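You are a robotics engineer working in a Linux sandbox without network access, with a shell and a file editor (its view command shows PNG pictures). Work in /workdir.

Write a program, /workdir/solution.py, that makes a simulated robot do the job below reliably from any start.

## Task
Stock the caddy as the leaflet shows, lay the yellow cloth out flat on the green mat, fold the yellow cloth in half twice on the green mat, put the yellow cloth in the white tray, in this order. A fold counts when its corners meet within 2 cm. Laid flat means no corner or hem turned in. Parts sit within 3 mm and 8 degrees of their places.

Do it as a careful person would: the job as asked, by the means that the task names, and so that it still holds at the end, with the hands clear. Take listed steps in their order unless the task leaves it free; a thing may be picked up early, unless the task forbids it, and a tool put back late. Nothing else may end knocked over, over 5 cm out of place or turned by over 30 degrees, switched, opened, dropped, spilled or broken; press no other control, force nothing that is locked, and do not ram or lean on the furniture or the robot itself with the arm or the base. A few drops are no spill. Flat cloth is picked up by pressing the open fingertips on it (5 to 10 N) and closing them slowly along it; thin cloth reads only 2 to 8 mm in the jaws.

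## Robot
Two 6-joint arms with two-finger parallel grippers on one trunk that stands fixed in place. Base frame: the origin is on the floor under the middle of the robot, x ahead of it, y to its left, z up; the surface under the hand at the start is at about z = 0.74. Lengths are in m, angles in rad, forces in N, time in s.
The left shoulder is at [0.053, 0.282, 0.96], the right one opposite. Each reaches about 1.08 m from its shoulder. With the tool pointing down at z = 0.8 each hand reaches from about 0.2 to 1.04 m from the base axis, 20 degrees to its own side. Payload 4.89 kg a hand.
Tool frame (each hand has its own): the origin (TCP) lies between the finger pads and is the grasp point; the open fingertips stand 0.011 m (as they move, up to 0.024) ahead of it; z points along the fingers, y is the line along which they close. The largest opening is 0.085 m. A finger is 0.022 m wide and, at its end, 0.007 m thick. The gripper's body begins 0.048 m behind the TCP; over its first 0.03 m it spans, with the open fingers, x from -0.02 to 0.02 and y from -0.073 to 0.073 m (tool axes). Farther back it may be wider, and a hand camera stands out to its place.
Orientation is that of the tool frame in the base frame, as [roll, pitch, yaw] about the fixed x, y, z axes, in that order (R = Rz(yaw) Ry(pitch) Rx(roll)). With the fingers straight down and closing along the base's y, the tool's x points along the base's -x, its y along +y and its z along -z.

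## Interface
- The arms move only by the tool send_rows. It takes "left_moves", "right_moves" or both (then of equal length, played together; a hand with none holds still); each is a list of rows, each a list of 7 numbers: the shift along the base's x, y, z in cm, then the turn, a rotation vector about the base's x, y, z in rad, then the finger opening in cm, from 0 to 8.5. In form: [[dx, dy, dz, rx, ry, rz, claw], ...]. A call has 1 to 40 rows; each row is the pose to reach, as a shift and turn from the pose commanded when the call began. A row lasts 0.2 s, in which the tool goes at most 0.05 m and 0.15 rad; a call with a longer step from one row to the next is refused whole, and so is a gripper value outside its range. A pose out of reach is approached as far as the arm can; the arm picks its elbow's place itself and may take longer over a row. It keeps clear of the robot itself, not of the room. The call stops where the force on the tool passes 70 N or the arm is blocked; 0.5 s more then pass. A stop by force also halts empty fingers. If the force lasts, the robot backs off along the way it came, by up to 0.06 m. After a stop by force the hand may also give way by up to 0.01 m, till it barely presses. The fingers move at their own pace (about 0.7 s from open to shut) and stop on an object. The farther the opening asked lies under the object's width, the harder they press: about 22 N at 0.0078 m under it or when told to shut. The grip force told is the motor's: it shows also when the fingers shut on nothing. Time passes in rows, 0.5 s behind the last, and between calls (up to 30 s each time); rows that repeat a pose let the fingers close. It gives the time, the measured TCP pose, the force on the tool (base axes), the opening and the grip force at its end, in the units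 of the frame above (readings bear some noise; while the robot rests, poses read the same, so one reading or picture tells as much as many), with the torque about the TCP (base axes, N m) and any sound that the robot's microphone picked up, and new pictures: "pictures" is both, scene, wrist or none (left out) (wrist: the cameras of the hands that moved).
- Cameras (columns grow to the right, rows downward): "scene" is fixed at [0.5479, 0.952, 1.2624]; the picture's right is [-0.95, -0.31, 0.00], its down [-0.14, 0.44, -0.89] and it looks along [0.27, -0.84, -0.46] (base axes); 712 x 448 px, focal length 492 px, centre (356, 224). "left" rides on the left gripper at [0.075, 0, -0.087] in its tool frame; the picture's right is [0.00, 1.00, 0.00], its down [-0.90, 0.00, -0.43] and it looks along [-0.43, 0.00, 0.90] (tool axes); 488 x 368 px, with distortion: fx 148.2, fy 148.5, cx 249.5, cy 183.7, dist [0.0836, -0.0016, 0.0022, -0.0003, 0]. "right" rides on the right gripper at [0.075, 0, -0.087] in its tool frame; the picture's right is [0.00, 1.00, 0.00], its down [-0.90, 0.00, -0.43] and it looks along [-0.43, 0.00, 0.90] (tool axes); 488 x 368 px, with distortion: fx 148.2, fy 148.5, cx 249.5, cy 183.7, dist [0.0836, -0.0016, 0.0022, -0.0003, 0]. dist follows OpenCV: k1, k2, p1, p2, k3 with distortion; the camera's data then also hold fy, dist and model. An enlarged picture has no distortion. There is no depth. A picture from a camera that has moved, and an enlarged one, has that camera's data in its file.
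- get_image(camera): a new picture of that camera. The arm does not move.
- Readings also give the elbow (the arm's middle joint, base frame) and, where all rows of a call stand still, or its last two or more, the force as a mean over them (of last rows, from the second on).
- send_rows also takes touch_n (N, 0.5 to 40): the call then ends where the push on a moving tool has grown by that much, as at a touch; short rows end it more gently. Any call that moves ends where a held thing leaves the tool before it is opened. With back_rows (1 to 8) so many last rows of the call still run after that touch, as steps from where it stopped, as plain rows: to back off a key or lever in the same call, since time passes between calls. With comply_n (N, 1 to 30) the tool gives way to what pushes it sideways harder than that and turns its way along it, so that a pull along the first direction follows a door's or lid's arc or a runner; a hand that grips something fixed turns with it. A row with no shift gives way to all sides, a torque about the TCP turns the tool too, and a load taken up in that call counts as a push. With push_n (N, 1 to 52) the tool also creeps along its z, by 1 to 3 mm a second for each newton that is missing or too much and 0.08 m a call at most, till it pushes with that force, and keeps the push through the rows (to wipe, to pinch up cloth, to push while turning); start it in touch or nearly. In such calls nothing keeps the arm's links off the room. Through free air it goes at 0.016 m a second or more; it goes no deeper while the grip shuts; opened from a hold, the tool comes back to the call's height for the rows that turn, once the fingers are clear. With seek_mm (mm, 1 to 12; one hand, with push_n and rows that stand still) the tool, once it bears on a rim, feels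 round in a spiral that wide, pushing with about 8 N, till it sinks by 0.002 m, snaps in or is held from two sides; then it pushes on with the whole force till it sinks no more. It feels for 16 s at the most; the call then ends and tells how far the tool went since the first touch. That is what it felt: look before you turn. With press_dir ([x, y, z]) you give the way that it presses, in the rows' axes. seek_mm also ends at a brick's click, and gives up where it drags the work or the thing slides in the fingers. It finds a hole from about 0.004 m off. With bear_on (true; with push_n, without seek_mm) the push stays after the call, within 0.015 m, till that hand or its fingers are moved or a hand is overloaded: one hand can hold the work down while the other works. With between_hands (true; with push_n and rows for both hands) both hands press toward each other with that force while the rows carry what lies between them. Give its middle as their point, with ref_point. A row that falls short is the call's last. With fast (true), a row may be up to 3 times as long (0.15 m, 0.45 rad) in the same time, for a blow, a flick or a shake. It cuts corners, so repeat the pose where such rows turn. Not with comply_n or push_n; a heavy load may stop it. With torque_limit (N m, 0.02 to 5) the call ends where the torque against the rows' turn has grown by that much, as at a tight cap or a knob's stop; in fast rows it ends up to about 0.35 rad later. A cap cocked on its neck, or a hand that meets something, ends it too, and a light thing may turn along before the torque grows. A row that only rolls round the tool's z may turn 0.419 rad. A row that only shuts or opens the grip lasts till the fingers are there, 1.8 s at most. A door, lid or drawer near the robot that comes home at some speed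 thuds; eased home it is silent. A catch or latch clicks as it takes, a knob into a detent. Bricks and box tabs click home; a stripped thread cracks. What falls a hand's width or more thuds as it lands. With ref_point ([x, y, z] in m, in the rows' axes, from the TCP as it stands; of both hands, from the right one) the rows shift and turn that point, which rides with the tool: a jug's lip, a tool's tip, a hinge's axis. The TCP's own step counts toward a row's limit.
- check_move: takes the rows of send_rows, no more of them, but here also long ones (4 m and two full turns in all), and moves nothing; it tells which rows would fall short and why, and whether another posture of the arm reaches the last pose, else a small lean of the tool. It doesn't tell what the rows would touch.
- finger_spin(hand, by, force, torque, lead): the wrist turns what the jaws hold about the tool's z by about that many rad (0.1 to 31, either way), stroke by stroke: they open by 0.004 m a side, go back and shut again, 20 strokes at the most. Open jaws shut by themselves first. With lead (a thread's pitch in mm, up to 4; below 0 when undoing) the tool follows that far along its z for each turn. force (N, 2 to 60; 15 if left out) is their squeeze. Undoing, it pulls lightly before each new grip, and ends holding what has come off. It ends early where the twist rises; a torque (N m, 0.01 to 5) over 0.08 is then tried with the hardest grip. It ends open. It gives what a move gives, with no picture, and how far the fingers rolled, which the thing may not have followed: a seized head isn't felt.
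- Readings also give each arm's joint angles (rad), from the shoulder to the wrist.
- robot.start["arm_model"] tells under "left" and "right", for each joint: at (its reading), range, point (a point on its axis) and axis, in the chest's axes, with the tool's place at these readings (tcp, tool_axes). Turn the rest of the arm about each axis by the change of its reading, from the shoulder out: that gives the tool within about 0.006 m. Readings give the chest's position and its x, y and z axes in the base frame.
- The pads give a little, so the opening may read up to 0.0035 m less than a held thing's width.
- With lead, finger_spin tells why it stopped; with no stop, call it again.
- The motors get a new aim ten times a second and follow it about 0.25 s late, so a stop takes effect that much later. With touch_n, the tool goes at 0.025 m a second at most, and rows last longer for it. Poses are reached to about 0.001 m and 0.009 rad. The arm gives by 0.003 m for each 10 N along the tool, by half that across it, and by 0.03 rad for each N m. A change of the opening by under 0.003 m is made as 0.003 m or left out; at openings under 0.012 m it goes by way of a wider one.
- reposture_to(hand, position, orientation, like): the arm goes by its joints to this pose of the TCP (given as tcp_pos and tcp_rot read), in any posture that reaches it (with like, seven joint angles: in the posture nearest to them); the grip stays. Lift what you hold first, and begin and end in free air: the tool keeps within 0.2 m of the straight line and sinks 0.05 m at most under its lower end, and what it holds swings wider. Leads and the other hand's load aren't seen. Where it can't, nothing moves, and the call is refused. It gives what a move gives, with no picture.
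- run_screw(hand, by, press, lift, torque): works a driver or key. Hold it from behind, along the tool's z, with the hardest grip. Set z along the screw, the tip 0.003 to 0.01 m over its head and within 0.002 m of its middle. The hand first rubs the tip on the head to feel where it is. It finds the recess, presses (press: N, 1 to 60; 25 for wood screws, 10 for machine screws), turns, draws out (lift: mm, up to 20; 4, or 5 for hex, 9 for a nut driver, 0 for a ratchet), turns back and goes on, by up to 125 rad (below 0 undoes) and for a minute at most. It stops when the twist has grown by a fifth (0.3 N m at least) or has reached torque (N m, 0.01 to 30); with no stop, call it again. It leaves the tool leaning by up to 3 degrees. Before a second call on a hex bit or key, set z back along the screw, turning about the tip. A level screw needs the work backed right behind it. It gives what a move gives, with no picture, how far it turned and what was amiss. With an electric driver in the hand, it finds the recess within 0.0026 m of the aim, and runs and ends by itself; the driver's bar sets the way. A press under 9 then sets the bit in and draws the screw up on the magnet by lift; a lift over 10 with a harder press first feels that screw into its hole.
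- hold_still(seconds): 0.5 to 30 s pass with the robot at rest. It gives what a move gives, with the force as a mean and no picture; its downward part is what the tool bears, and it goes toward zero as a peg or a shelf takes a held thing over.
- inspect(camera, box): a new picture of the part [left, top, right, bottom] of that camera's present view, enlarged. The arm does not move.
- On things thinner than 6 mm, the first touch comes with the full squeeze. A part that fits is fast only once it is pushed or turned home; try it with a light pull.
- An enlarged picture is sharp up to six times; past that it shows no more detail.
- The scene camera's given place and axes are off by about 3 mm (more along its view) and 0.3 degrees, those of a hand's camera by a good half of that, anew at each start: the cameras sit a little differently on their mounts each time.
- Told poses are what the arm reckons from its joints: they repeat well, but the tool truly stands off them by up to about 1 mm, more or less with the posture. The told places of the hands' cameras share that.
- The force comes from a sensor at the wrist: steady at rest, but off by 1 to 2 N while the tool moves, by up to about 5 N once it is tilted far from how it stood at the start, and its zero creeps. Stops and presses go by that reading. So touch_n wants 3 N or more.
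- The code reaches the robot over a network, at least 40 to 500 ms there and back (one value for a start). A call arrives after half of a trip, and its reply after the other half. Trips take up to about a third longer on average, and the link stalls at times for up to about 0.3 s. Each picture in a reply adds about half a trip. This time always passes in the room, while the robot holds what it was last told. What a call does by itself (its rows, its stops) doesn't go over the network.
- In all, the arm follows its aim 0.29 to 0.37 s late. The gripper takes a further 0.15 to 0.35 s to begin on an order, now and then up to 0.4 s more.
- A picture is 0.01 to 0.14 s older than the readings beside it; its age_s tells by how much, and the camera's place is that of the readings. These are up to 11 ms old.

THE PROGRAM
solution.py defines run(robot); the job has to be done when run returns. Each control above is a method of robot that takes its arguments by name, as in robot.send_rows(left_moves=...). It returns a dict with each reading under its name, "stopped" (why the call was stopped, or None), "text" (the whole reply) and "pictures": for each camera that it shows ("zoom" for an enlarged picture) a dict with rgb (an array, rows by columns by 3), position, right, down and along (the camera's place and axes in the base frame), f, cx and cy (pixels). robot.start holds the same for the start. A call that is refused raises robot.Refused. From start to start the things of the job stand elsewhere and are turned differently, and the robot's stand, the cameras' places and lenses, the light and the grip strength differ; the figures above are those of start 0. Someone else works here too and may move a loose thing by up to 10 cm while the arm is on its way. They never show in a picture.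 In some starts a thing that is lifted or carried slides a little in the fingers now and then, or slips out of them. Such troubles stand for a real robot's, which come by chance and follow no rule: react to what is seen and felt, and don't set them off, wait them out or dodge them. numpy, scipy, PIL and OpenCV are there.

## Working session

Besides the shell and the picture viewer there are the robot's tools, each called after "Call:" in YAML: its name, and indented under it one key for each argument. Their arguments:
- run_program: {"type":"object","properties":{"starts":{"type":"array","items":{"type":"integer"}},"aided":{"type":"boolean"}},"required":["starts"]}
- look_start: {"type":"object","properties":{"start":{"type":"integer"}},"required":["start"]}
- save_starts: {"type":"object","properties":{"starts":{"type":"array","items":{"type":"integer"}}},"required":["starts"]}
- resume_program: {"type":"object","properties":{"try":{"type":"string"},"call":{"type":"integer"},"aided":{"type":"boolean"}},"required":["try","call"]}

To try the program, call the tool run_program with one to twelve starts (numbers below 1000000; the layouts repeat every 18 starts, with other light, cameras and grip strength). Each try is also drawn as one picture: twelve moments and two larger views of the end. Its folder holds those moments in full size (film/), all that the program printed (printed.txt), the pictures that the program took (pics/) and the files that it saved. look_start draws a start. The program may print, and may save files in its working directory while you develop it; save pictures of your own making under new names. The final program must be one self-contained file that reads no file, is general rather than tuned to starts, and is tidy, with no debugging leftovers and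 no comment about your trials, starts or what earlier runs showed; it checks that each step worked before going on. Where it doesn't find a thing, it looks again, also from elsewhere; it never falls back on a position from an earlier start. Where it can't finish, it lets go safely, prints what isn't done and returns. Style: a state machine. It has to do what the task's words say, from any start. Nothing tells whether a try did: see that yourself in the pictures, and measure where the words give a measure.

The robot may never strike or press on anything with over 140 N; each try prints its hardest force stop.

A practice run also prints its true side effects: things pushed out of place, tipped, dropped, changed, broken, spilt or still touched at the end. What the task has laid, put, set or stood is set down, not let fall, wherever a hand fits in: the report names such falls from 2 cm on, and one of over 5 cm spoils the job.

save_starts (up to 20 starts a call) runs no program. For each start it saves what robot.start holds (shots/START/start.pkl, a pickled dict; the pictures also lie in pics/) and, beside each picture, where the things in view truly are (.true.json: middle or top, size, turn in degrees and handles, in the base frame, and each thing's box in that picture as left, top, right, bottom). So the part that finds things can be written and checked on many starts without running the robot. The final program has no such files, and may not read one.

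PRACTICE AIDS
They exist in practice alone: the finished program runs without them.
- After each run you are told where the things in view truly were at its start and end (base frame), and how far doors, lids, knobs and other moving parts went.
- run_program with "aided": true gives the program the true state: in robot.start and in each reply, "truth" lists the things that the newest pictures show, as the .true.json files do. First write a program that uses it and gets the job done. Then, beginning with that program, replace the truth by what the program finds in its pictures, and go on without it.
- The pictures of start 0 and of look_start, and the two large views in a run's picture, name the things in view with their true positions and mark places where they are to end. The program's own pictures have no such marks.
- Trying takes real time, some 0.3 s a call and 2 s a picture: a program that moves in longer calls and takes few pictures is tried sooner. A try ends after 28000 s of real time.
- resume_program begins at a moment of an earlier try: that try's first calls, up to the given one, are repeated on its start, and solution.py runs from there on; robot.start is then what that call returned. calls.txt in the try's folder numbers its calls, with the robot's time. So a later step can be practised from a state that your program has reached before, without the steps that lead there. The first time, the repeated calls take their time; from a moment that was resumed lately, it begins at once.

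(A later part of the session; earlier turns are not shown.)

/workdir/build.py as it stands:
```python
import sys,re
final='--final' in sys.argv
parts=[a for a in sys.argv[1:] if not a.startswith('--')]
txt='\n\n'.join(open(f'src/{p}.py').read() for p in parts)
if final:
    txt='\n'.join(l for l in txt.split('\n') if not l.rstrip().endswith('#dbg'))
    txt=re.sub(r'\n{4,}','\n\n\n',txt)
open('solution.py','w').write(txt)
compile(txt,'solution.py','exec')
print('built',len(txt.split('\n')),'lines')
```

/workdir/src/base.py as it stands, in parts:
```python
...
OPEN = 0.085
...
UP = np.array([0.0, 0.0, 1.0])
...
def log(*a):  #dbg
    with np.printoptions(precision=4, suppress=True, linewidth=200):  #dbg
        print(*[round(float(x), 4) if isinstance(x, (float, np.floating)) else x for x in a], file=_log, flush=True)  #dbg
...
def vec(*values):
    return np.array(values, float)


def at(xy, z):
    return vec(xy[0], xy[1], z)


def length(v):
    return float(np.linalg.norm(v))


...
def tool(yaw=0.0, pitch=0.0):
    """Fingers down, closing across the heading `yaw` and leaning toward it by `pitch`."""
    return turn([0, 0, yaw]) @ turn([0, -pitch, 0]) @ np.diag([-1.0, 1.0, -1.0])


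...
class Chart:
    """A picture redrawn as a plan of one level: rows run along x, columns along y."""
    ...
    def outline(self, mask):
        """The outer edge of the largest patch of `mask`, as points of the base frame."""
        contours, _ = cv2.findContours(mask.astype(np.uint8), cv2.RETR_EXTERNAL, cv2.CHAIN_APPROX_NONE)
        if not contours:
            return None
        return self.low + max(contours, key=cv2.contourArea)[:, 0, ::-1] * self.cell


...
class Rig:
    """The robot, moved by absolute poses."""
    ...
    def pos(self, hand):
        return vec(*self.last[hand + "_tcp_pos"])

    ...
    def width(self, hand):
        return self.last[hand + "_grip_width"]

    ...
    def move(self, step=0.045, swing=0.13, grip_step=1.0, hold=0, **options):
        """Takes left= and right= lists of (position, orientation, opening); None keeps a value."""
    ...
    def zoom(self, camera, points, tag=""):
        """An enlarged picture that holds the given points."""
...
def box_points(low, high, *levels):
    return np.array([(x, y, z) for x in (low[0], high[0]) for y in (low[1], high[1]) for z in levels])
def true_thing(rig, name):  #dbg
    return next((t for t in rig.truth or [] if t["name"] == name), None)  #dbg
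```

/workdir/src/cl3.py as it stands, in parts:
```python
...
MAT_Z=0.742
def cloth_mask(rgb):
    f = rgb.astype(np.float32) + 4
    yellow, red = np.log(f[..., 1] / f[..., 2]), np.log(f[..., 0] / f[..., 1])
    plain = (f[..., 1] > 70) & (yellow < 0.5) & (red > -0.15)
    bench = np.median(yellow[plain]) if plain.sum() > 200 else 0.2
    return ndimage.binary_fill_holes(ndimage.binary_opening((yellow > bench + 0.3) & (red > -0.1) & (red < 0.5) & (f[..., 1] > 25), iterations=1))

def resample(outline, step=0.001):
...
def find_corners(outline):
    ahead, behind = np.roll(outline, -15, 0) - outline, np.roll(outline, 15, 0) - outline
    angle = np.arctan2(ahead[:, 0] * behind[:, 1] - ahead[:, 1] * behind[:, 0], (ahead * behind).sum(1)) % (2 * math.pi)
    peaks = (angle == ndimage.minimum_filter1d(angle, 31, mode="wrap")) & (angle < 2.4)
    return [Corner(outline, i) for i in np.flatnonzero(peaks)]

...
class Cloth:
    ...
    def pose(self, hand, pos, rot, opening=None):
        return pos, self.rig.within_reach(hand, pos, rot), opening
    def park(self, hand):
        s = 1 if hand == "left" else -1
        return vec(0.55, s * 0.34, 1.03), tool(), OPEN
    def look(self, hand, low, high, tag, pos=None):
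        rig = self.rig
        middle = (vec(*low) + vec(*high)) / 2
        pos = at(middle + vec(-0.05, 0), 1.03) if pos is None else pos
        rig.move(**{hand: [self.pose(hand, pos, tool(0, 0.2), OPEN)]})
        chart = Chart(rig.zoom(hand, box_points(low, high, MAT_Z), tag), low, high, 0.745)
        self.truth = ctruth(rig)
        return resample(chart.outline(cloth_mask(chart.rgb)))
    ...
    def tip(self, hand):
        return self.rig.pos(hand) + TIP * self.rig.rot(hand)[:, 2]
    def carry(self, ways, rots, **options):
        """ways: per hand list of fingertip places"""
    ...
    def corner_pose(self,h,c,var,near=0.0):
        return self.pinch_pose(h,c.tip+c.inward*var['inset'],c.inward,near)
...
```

View /workdir/start0/pics/000_scene.png

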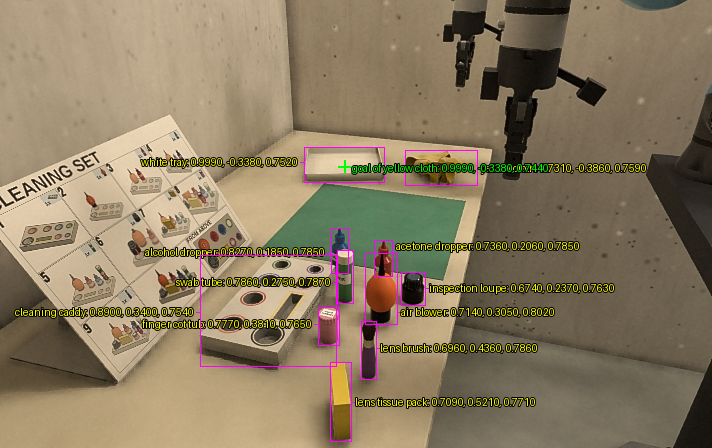

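View /workdir/tmp/m.png

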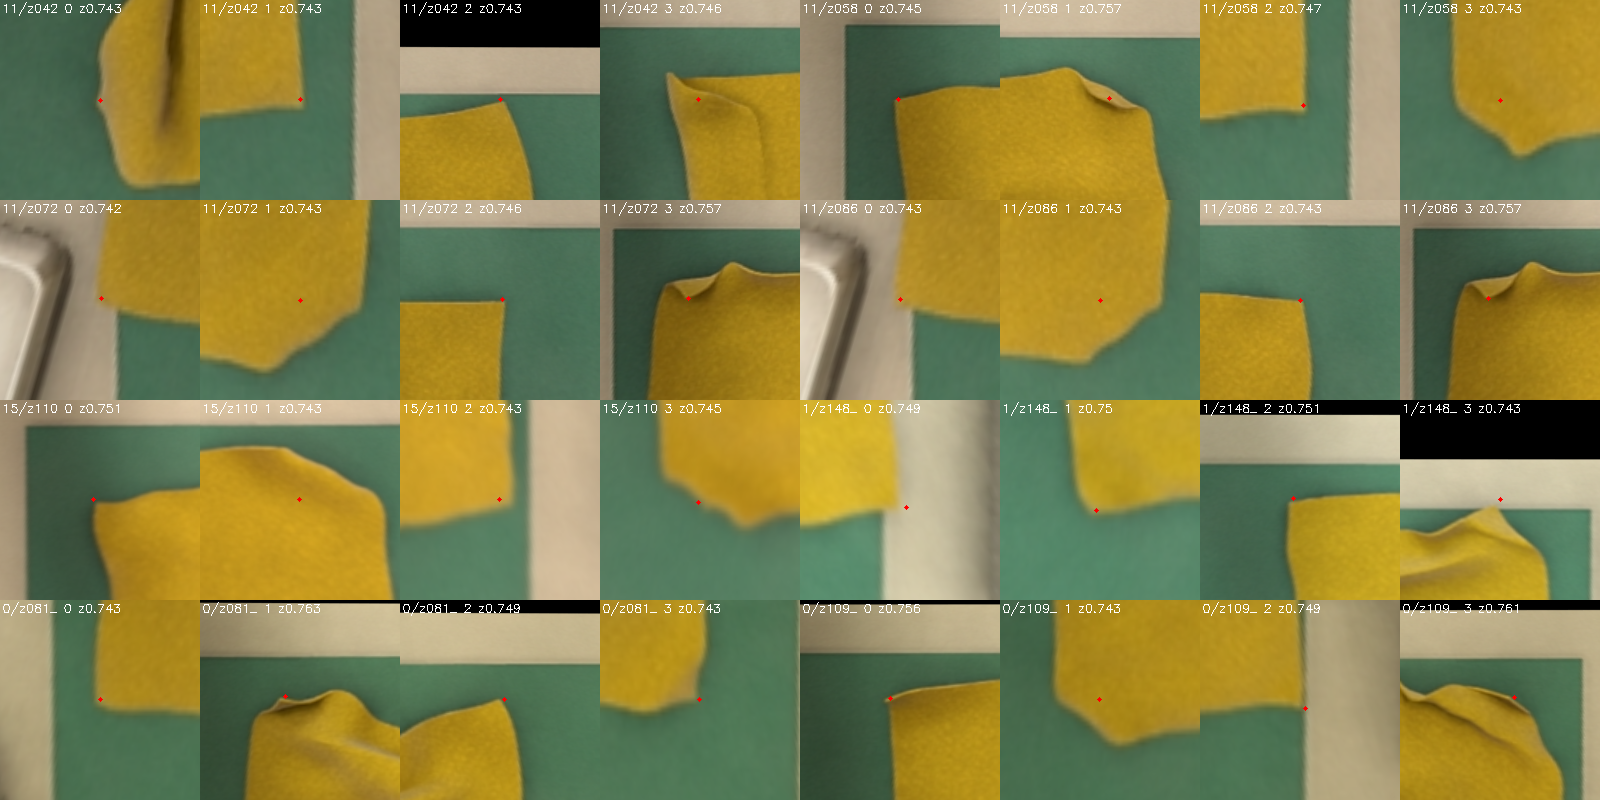

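```bash
cd /workdir && cut -c1-230 runs/007_start11/log.txt | head -110
```

```text
  #1 t=1.4 r:[0.6805, -0.2001, 1.0295] F[0.3, -0.2, -0.4] w0.0852 g0.0
  #2 t=3.0 l:[0.5497, 0.3401, 1.0303] F[1.0, -0.5, 0.7] w0.0852 g0.0
  #3 t=4.7 r:[0.715, -0.3553, 1.0309] F[-0.1, -0.2, -0.6] w0.0852 g0.0
  #4 zoom right heap
   cloth [[0.666, -0.254, 0.741], [0.743, -0.28, 0.744], [0.758, -0.297, 0.752], [0.592, -0.385, 0.741]] 0.25 0.794
[C([ 0.651 -0.448] a118 b1.3 f5.1), C([ 0.811 -0.368] a85 b3.4 f3.7), C([ 0.761 -0.31 ] a160 b0.1 f10.5), C([ 0.741 -0.279] a166 b0.0 f12.2), C([ 0.702 -0.251] a130 b0.7 f8.5), C([ 0.647 -0.268] a110 b2.9 f6.4), C([ 0.647 -0.29 ] 
pinch right [ 0.6134 -0.3891] yaw 1.4166 pitch 0.0
  #5 t=8.7 r:[0.6133, -0.3887, 0.7719] F[0.1, -0.5, -0.4] w0.0348 g0.1
  #6 t=10.6 r:[0.6136, -0.3892, 0.7642] F[-1.4, -1.8, 9.7] w0.0352 g0.8
  #7 t=12.5 r:[0.6139, -0.389, 0.7654] F[-1.2, 0.4, 9.8] w0.0176 g0.6
  #8 t=14.4 r:[0.6137, -0.3891, 0.7655] F[-0.3, -1.3, 9.3] w0.008 g0.6
  #9 t=16.7 r:[0.6141, -0.3894, 0.7654] F[-0.3, 1.2, 9.1] w0.002 g42.4
  #10 t=18.0 r:[0.6129, -0.3888, 0.7867] F[0.6, -0.3, -0.1] w0.002 g42.5
PINCH safe A right 8.0 0.002 0.002 42.5 OK
  #11 t=23.7 r:[0.7546, 0.1062, 1.1528] F[0.2, -0.3, 0.0] w0.002 g43.0
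  #12 t=28.4 r:[0.7603, -0.3196, 0.7789] F[0.3, 0.2, -0.2] w0.002 g43.0
  #13 t=30.9 l:[0.7096, 0.0399, 0.9998] F[0.9, -0.9, -0.5] w0.0852 g0.1
  #14 zoom left kite
   cloth [[0.86, -0.077, 0.743], [0.882, 0.022, 0.752], [0.73, -0.076, 0.743], [0.765, -0.314, 0.748]] 0.45 0.779
A [ 0.7602 -0.3196] C [0.8895 0.0189] 0.3623
[(np.float64(152.52408669349896), array([ 0.7838, -0.0469]), array([-0.9443, -0.3291]), np.float64(0.07524086693498955)), (np.float64(98.11160718625005), array([ 0.8979, -0.0462]), array([-0.582 , -0.8132]), np.float64(-0.03111607
pinch left [ 0.7904 -0.0658] yaw 0.3354 pitch 0.0
  #15 t=33.6 l:[0.7908, -0.0652, 0.7725] F[0.4, -0.2, 0.7] w0.0352 g0.0
  #16 t=35.5 l:[0.7913, -0.0655, 0.768] F[0.4, 0.0, 8.0] w0.0356 g0.8
  #17 t=38.3 l:[0.7915, -0.0667, 0.7697] F[2.7, -3.1, 8.5] w0.0192 g2.4
  #18 t=40.4 l:[0.7917, -0.0672, 0.7701] F[2.7, -3.6, 8.4] w0.012 g13.8
  #19 t=42.3 l:[0.7918, -0.0672, 0.7703] F[3.0, -4.6, 8.5] w0.0092 g40.4
  #20 t=43.6 l:[0.7901, -0.0656, 0.7896] F[0.4, 0.1, 0.8] w0.0092 g38.6
PINCH safe P left 8.7 0.0092 0.0092 38.6 OK
  #21 t=45.0 l:[0.7604, -0.0697, 0.8437] F[-0.2, -0.1, 0.7] w0.0092 g38.9 r:[0.7593, -0.3156, 0.8432] F[0.6, 0.0, -0.6] w0.002 g42.4
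  #22 t=48.1 l:[0.6201, 0.0882, 1.0229] F[0.9, -1.4, 0.0] w0.0092 g39.0 r:[0.6207, -0.1673, 1.0239] F[0.7, 0.1, 0.0] w0.002 g42.8
  #23 t=51.8 l:[0.9285, 0.0887, 0.779] F[-0.4, -0.9, 1.8] w0.0092 g39.1 r:[0.93, -0.1682, 0.7782] F[0.3, 0.8, -0.3] w0.002 g42.6
  #24 t=53.5 l:[0.9283, 0.0887, 0.7792] F[0.2, -0.7, 0.7] w0.03 g0.0
  #25 t=54.8 l:[0.9283, 0.1083, 0.8289] F[0.2, -0.9, 0.9] w0.03 g0.1
  #26 t=56.7 l:[0.7898, 0.0914, 0.999] F[0.6, -1.0, -0.3] w0.0852 g0.0
  #27 zoom left tri
   cloth [[0.909, 0.068, 0.749], [0.874, 0.151, 0.754], [0.802, 0.068, 0.743], [0.935, -0.164, 0.748]] 0.39 0.773
[C([ 0.918 -0.183] a114 b0.3 f8.9), C([ 0.97  -0.188] a54 b4.4 f9.8), C([0.876 0.154] a83 b4.1 f5.9), C([0.873 0.13 ] a114 b1.6 f7.1), C([0.802 0.067] a88 b2.2 f2.1)] [0.019, 0.044, 0.327, 0.304, 0.268]
pinch left [0.8278 0.0565] yaw -1.9704 pitch 0.0
  #28 t=61.6 l:[0.8273, 0.0565, 0.7736] F[0.5, -0.4, 0.5] w0.0504 g0.1
  #29 t=64.2 l:[0.8284, 0.0564, 0.7615] F[-2.5, 1.3, 11.1] w0.0592 g5.3
  #30 t=73.5 l:[0.8309, 0.0549, 0.7671] F[7.0, -3.5, 10.7] w0.0028 g15.8
  #31 t=74.8 l:[0.8287, 0.0551, 0.7851] F[2.3, -2.8, 0.8] w0.0024 g14.7
PINCH f50_28_10 B left 11.9 0.0028 0.0024 14.7 OK
span 0.2454
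yaws -2.3974 -1.5708 1.5708
  #32 t=76.1 l:[0.8286, 0.0549, 0.8238] F[1.8, -3.5, 0.3] w0.0024 g14.9 r:[0.9298, -0.1681, 0.8225] F[-1.4, 3.3, -0.7] w0.002 g43.1
  #33 t=78.4 l:[0.8771, 0.0509, 0.9436] F[0.7, -1.0, -0.1] w0.002 g14.2 r:[0.88, -0.1634, 0.9443] F[0.8, 0.0, -0.5] w0.002 g43.2
  #34 t=81.1 l:[0.8007, 0.0947, 1.0735] F[0.3, -2.2, 0.3] w0.002 g13.8 r:[0.7999, -0.1349, 1.0739] F[0.4, 2.6, -0.3] w0.002 g43.0
  #35 zoom scene hang2
   cloth [[0.873, -0.088, 0.809], [0.797, 0.137, 0.795], [0.8, 0.094, 1.059], [0.796, -0.131, 1.043]] 0.11 1.067
  #36 t=83.6 l:[0.973, 0.0953, 1.0457] F[0.4, -3.5, -0.2] w0.002 g14.5 r:[0.9748, -0.1352, 1.0459] F[0.3, 2.1, -0.2] w0.002 g42.7
  #37 t=87.5 l:[0.6605, 0.0952, 0.7749] F[0.4, -2.5, 1.2] w0.0024 g14.8 r:[0.6596, -0.1352, 0.7749] F[1.2, 2.0, 0.0] w0.002 g42.7
  #38 t=89.4 l:[0.66, 0.0959, 0.7748] F[1.3, -0.9, 0.4] w0.0304 g0.0 r:[0.6597, -0.1353, 0.7747] F[0.5, 0.0, -0.2] w0.03 g0.0
  #39 t=90.7 l:[0.6307, 0.1057, 0.8244] F[0.2, -1.3, -0.6] w0.0304 g0.1 r:[0.6298, -0.1459, 0.8237] F[0.1, 0.2, -0.9] w0.03 g0.1
  #40 t=94.2 l:[0.5493, 0.34, 1.0302] F[0.3, 0.0, 0.3] w0.0852 g0.1 r:[0.7501, -0.0792, 1.0001] F[1.2, 0.1, -0.6] w0.0852 g0.1
  #41 t=95.5 r:[0.7697, -0.0209, 1.0308] F[0.7, -0.4, -0.5] w0.0852 g0.1
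  #42 zoom right flat
   cloth [[0.912, -0.134, 0.743], [0.927, 0.138, 0.743], [0.634, 0.108, 0.743], [0.667, -0.122, 0.746]] 0.84 0.774
flat [C([ 0.656 -0.137] a82 b0.8 f2.2), C([ 0.955 -0.121] a97 b2.8 f3.6), C([0.929 0.139] a92 b2.0 f2.5), C([0.634 0.11 ] a98 b1.8 f2.7)] area 74568.3538
pinch left [0.915  0.1231] yaw -0.7017 pitch 0.0
pinch right [ 0.938  -0.1084] yaw 0.9108 pitch 0.09
  #43 t=99.5 l:[0.9148, 0.1225, 0.773] F[-0.4, 0.3, 0.5] w0.0352 g0.0 r:[0.939, -0.1071, 0.7732] F[0.9, 0.2, -0.1] w0.0352 g0.0
  #44 t=101.3 l:[0.9152, 0.1228, 0.7661] F[-1.9, 0.6, 9.6] w0.0356 g0.0 r:[0.9393, -0.107, 0.7664] F[-2.1, -1.6, 8.3] w0.0356 g1.5
  #45 t=104.3 l:[0.9157, 0.1225, 0.7674] F[1.2, -1.5, 9.6] w0.0192 g0.8 r:[0.9378, -0.1053, 0.7675] F[-4.8, 1.9, 8.3] w0.0224 g3.6
  #46 t=106.6 l:[0.9139, 0.1203, 0.7674] F[-2.5, -6.5, 8.6] w0.0088 g3.9 r:[0.9373, -0.1039, 0.7679] F[-4.9, 4.4, 8.8] w0.0092 g4.5
  #47 t=113.5 l:[0.9144, 0.1206, 0.7673] F[-2.2, -4.2, 8.3] w0.002 g42.2 r:[0.9376, -0.1034, 0.7679] F[-6.2, 5.0, 8.6] w0.0044 g8.3
  #48 t=115.4 l:[0.9153, 0.1223, 0.7868] F[0.2, -2.5, 0.3] w0.002 g42.5 r:[0.9392, -0.1064, 0.7876] F[-0.6, 2.5, 0.1] w0.0016 g42.5
PINCH c35_21_9 far left 14.0 0.002 0.002 42.5 OK
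PINCH c35_21_9 far right 14.0 0.0044 0.0016 42.5 OK
span 0.2281
  #49 t=117.7 l:[0.8601, 0.0947, 0.8834] F[0.3, -1.3, -0.1] w0.002 g42.5 r:[0.8593, -0.134, 0.8831] F[0.7, 1.8, -0.8] w0.0016 g43.0
  #50 t=120.0 l:[0.8001, 0.0936, 1.0737] F[0.1, -2.3, 0.0] w0.002 g42.9 r:[0.8008, -0.1342, 1.0732] F[0.7, 0.9, -0.4] w0.0016 g42.6
  #51 zoom scene hang2
   cloth [[0.812, -0.175, 1.05], [0.806, 0.094, 1.043], [0.82, 0.138, 0.802], [0.798, -0.116, 0.774]] 0.12 1.06
  #52 t=122.5 l:[0.9731, 0.0938, 1.046] F[0.4, -3.1, 0.2] w0.002 g42.5 r:[0.9744, -0.1344, 1.0469] F[0.6, 0.8, 0.3] w0.0016 g42.0
  #53 t=126.4 l:[0.6604, 0.0942, 0.7742] F[0.6, -2.9, 0.1] w0.002 g43.5 r:[0.6607, -0.134, 0.7746] F[1.7, 1.8, 0.6] w0.0016 g42.5
  #54 t=128.3 l:[0.6601, 0.0952, 0.774] F[0.4, -1.3, 0.2] w0.03 g0.0 r:[0.6599, -0.1345, 0.7744] F[0.7, 0.2, 0.1] w0.0296 g0.0
  #55 t=129.6 l:[0.6303, 0.1052, 0.8239] F[1.3, -1.9, -0.2] w0.03 g0.1 r:[0.63, -0.1437, 0.8234] F[1.1, -0.1, -0.3] w0.0296 g0.1
  #56 t=133.2 l:[0.5495, 0.3392, 1.0302] F[0.3, -0.4, 0.1] w0.0852 g0.1 r:[0.7498, -0.0803, 1.0009] F[0.7, 0.0, -0.3] w0.0852 g0.1
  #57 t=134.5 r:[0.7705, -0.0197, 1.0295] F[0.9, -0.3, -0.6] w0.0852 g0.1
  #58 zoom right flat
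   cloth [[0.668, -0.178, 0.745], [0.662, 0.094, 0.757], [0.93, 0.14, 0.747], [0.939, -0.131, 0.743]] 0.98 0.757
flat [C([ 0.668 -0.181] a96 b1.9 f2.6), C([ 0.966 -0.121] a123 b0.4 f5.6), C([0.934 0.142] a92 b0.9 f1.7), C([0.669 0.118] a129 b0.4 f6.0)] area 86744.6657
pinch left [0.9194 0.1269] yaw -0.7652 pitch 0.0
pinch right [ 0.9448 -0.1177] yaw 1.4144 pitch 0.21
  #59 t=138.4 l:[0.9197, 0.1268, 0.7733] F[-0.5, 0.5, 1.1] w0.0352 g0.1 r:[0.9451, -0.1169, 0.7744] F[0.3, -0.3, 0.5] w0.0352 g0.0
  #60 t=140.3 l:[0.92, 0.127, 0.766] F[-0.7, 0.1, 9.2] w0.0356 g1.5 r:[0.945, -0.1165, 0.7669] F[-0.2, 0.1, 8.9] w0.0352 g0.7
  #61 t=148.8 l:[0.9196, 0.1253, 0.7674] F[-1.3, -2.4, 8.9] w0.0016 g16.7 r:[0.9452, -0.1163, 0.7686] F[0.7, 0.9, 9.2] w0.0032 g16.0
  #62 t=150.1 l:[0.9198, 0.1271, 0.7871] F[0.7, -0.6, 0.9] w0.0016 g16.9 r:[0.9445, -0.1166, 0.7872] F[-0.2, -0.5, 0.0] w0.0032 g15.5
PINCH f35_21_9 far left 10.4 0.0016 0.0016 16.9 OK
PINCH f35_21_9 far right 10.4 0.0032 0.0032 15.5 OK
span 0.2401
  #63 t=152.4 l:[0.8605, 0.1, 0.883] F[0.4, -1.0, 0.0] w0.0016 g17.2 r:[0.8603, -0.1402, 0.8828] F[0.0, 0.0, -0.4] w0.0032 g15.5
  #64 t=154.8 l:[0.799, 0.1001, 1.0738] F[0.8, 0.0, -0.2] w0.0016 g17.8 r:[0.7994, -0.1401, 1.0739] F[0.4, 0.0, -0.4] w0.0032 g16.1
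  #65 zoom scene hang2
   cloth [[0.805, -0.211, 0.793], [0.77, 0.055, 0.778], [0.799, 0.102, 1.052], [0.8, -0.161, 1.052]] 0.14 1.064
  #66 t=157.3 l:[0.9744, 0.1002, 1.0461] F[-0.4, -1.1, -0.3] w0.0016 g17.4 r:[0.9747, -0.14, 1.0465] F[0.6, 0.3, -0.4] w0.0028 g15.2
  #67 t=161.2 l:[0.66, 0.0996, 0.7744] F[0.4, -1.5, -0.1] w0.0016 g17.2 r:[0.6602, -0.14, 0.7743] F[0.8, 0.4, -0.4] w0.0028 g15.5
  #68 t=163.1 l:[0.6601, 0.0995, 0.7744] F[0.2, -1.2, 0.7] w0.0296 g0.1 r:[0.6603, -0.1399, 0.7743] F[0.7, 0.4, -0.3] w0.03 g0.1
  #69 t=164.4 l:[0.63, 0.11, 0.824] F[0.6, -1.6, 0.3] w0.0296 g0.0 r:[0.6302, -0.1495, 0.8236] F[0.7, -0.3, -0.9] w0.03 g0.2
  #70 t=167.9 l:[0.5498, 0.3391, 1.0302] F[0.6, 0.5, 0.5] w0.0852 g0.1 r:[0.7499, -0.0797, 1.0008] F[0.9, -0.6, -0.3] w0.0852 g0.0
  #71 t=169.2 r:[0.7698, -0.0209, 1.0305] F[0.1, -0.1, 0.6] w0.0852 g0.1
  #72 zoom right flat
   cloth [[0.929, -0.214, 0.742], [0.932, 0.055, 0.743], [0.667, 0.103, 0.746], [0.666, -0.162, 0.757]] 0.97 0.757
flat [C([ 0.659 -0.182] a112 b2.4 f5.8), C([ 0.929 -0.215] a100 b2.7 f4.4), C([0.967 0.037] a132 b0.9 f6.6), C([0.933 0.085] a134 b0.6 f6.3), C([0.668 0.104] a86 b1.2 f1.8), C([ 0.65  -0.146] a157 b2.0 f11.9)] area 84992.4845
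  #73 t=170.7 l:[0.5504, 0.3407, 1.0301] F[0.7, -0.4, 0.7] w0.0852 g0.1
  #74 t=172.7 r:[0.7571, -0.0545, 1.0296] F[0.3, 0.6, 0.2] w0.0852 g0.1
  #75 zoom right heap
   cloth [[0.929, -0.214, 0.742], [0.932, 0.055, 0.743], [0.667, 0.103, 0.746], [0.666, -0.162, 0.757]] 0.97 0.757
```

```bash
cd /workdir && grep -h "PINCH" runs/007_start*/log.txt | grep OK | awk '{print $2,$3,$4,$6,$7,$8}' | sort | head -80
```

```text
c35_21_5 far left 0.0024 0.0024 21.9
c35_21_5 far right 0.0016 0.0016 42.2
c35_21_5 far right 0.0021 0.0021 40.9
c35_21_5 far right 0.0056 0.002 21.6
c35_21_9 B left 0.0089 0.0078 13.0
c35_21_9 far left 0.002 0.002 42.5
c35_21_9 far left 0.0043 0.0023 42.3
c35_21_9 far right 0.0023 0.0023 41.1
c35_21_9 far right 0.0044 0.0016 42.5
c45_20_9 B left 0.0013 0.0013 41.6
c45_20_9 B left 0.0015 0.0015 41.1
c45_20_9 B left 0.0024 0.0024 42.3
c45_20_9 B left 0.0025 0.0025 22.3
c45_20_9 B left 0.0076 0.002 17.9
c45_20_9 far left 0.0022 0.0022 34.1
c45_20_9 far right 0.0056 0.0019 33.9
c50_32_10 B left 0.0024 0.0024 41.1
c50_32_10 B left 0.0025 0.0025 24.2
c50_32_10 B left 0.0029 0.0029 41.7
c50_32_10 far left 0.0069 0.002 21.9
f35_21_9 far left 0.0016 0.0016 16.9
f35_21_9 far left 0.002 0.002 20.9
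f35_21_9 far right 0.0023 0.0023 13.7
f35_21_9 far right 0.0032 0.0032 15.5
f50_28_10 B left 0.0027 0.0027 14.6
f50_28_10 B left 0.0028 0.0024 14.7
f50_28_10 B left 0.0044 0.0021 24.9
f50_28_10 B left 0.0056 0.0023 16.2
f50_28_10 B left 0.006 0.0024 21.7
f50_28_10 far left 0.0024 0.0024 15.0
f50_28_10 far left 0.0078 0.0022 33.6
f50_28_10 far right 0.0019 0.0019 41.7
f50_28_10 far right 0.0033 0.003 9.2
h35_21_9 B left 0.0024 0.0024 15.4
h35_21_9 B left 0.0045 0.0013 23.7
h35_21_9 B left 0.0067 0.0019 31.4
o35_21_9 B left 0.0019 0.0016 41.5
o35_21_9 B left 0.002 0.002 4.4
o35_21_9 far left 0.0022 0.0022 33.7
safe A right 0.0015 0.0015 33.8
safe A right 0.0016 0.0016 41.8
safe A right 0.0016 0.0016 42.6
safe A right 0.0019 0.0019 41.9
safe A right 0.002 0.002 41.7
safe A right 0.002 0.002 42.5
safe A right 0.0021 0.0021 40.6
safe A right 0.0022 0.0022 33.7
safe A right 0.0023 0.0023 24.9
safe A right 0.0023 0.0023 41.5
safe A right 0.0024 0.0024 22.0
safe A right 0.0024 0.0024 7.6
safe A right 0.0035 0.0035 9.4
safe A right 0.0048 0.0015 41.0
safe A right 0.0048 0.0021 41.0
safe A right 0.0052 0.0024 21.6
safe A right 0.0053 0.0015 23.4
safe A right 0.0056 0.003 33.7
safe A right 0.0069 0.002 22.1
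safe A right 0.008 0.002 24.0
safe P left 0.002 0.002 41.6
safe P left 0.0024 0.002 22.3
safe P left 0.0024 0.0024 40.9
safe P left 0.0024 0.0024 41.2
safe P left 0.0024 0.0024 42.0
safe P left 0.0033 0.0033 34.6
safe P left 0.0035 0.0032 5.9
safe P left 0.0036 0.002 41.4
safe P left 0.004 0.002 42.5
safe P left 0.004 0.0025 23.8
safe P left 0.0053 0.0025 23.8
safe P left 0.0057 0.0021 40.8
safe P left 0.0059 0.0041 33.6
safe P left 0.0064 0.0045 42.0
safe P left 0.0067 0.002 23.8
safe P left 0.0071 0.002 21.5
safe P left 0.0071 0.0021 25.4
safe P left 0.0092 0.0092 38.6
safe P left 0.0112 0.0112 21.7
```

```bash
cd /workdir && cat > src/exp6.py <<'EOF'
PAR={}
def mk(name,o,i,f,stages): return dict(name=name,open=o/1000,inset=i/1000,force=f,stages=[s/1000 for s in stages])
VARS=[mk('45_20_z0',45,20,8,[27,13,0]),mk('45_20_z2',45,20,8,[27,13,2]),mk('50_28_z3',50,28,8,[30,15,3]),mk('50_28_z15',50,28,8,[30,15,1.5]),
      mk('50_48_z0',50,48,8,[30,15,0]),mk('50_48_z2',50,48,8,[30,15,2]),mk('56_8_z0',56,8,8,[34,16,0]),mk('44_4_z0',44,4,8,[27,13,0]),
      mk('60_16_z2',60,16,8,[36,16,2]),mk('50_28_z0',50,28,8,[30,15,0]),mk('50_38_z2',50,38,8,[30,15,2]),mk('36_10_z0',36,10,8,[22,12,0])]
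XS=[]
def run(robot):
    g=Rig(robot); w=Cloth(g)
    key=round(robot.start['right_tcp_pos'][0],4),round(robot.start['right_tcp_pos'][1],4)
    var=VARS[KEYS.index(key)]
    log('VAR',var)
    g.move(right=[(vec(0.68,-0.2,1.03),tool(0,0.2),OPEN)],left=[w.park('left')],pictures='wrist'); g.truth=g.last['truth']
    mat=vec(*true_thing(g,'green mat')['top'])[:2]
    o=w.look('right',(0.55,mat[1]-0.55),(0.98,mat[1]-0.12),'heap')
    c=min(find_corners(o),key=lambda c:c.flaw)
    k=int(np.argmin([length(vec(*p[:2])-c.tip) for p in w.truth['own_corners']]))
    h='right'; n=0
    def close(tag):
        t=w.tip(h); g.zoom(h,box_points(t[:2]-0.03,t[:2]+0.03,t[2]-0.01,t[2]+0.02),f'{n}{tag}')
    while g.last['time']<150:
        n+=1
        p,r=w.corner_pose(h,c,var)
        g.move(right=[w.pose(h,p+0.06*UP,r,var['open']),(p+0.03*UP,r,None),(p+0.006*UP,r,None)])
        press=dict(push_n=var['force'],press_dir=[0,0,-1])
        g.move(right=[(None,None,var['open'])]*5,**press)
        for i,s in enumerate(var['stages']):
            g.move(right=[(None,None,s)]*2,grip_step=0.009,**press)
            if i==1: close('a')
        w0,f0=g.width(h),g.last['right_finger_force']
        g.move(right=[(g.pos(h)+0.025*UP,None,None)],step=0.013)
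        close('b')
        w1,f1=g.width(h),g.last['right_finger_force']
        t=w.tip(h)
        try:
            if n==1:
                w.carry({h:[at(t,1.0),vec(mat[0]-0.05,mat[1]-0.15,1.08)]},{h:[r,tool()]})
                w.carry({h:[vec(mat[0]-0.05,mat[1]-0.15+0.25*s,1.08-0.33*s) for s in (0.3,0.6,1)]},{h:tool()})
            else:
                w.carry({h:[t+at(c.inward*0.03,0.09),at(t[:2]-c.inward*0.005,0.75)]},{h:r})
        except Failure as e: log('FAIL',e)
        w2,f2=g.width(h),g.last['right_finger_force']
        g.move(right=[(None,None,0.04)],hold=1)
        t=w.tip(h)
        g.move(right=[w.pose(h,at(t[:2]-vec(0.0,0),0.87),tool(0,0.2))])
        g.zoom(h,box_points(t[:2]-0.02,t[:2]+0.02,MAT_Z),f'{n}x'); 
        T=true_thing(g,'yellow cloth'); tp=vec(*T['own_corners'][k])
        if length(tp[:2]-t[:2])>0.1: g.move(right=[w.pose(h,at(tp,0.87),tool(0,0.2))])
        ch=Chart(g.zoom(h,box_points(tp[:2]-0.06,tp[:2]+0.06,MAT_Z),f'{n}c'),tp[:2]-0.07,tp[:2]+0.07,0.744)
        cs=find_corners(resample(ch.outline(cloth_mask(ch.rgb))))
        c=min(cs,key=lambda c:length(c.tip-tp[:2]))
        log('RES',var['name'],n,w0,f0,w1,f1,w2,f2,'z',tp[2],'off',round(length(c.tip-tp[:2]),3),c)
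EOF
python3 - <<'EOF'
import pickle
keys=[]
for s in range(12):
    d=pickle.load(open(f'/workdir/shots/{s}/start.pkl','rb'))
    keys.append((round(d['right_tcp_pos'][0],4),round(d['right_tcp_pos'][1],4)))
print(keys,len(set(keys)))
open('/workdir/src/keys.py','w').write('KEYS='+repr(keys)+'\n')
EOF
python3 build.py base cl3 keys exp6
```

```text
[(0.6758, -0.2925), (0.6072, -0.2282), (0.5881, -0.3095), (0.4995, -0.2537), (0.5992, -0.3013), (0.5112, -0.2296), (0.5568, -0.2306), (0.6222, -0.3007), (0.568, -0.2973), (0.5635, -0.2071), (0.6565, -0.3469), (0.5694, -0.2342)] 12
built 547 lines
```

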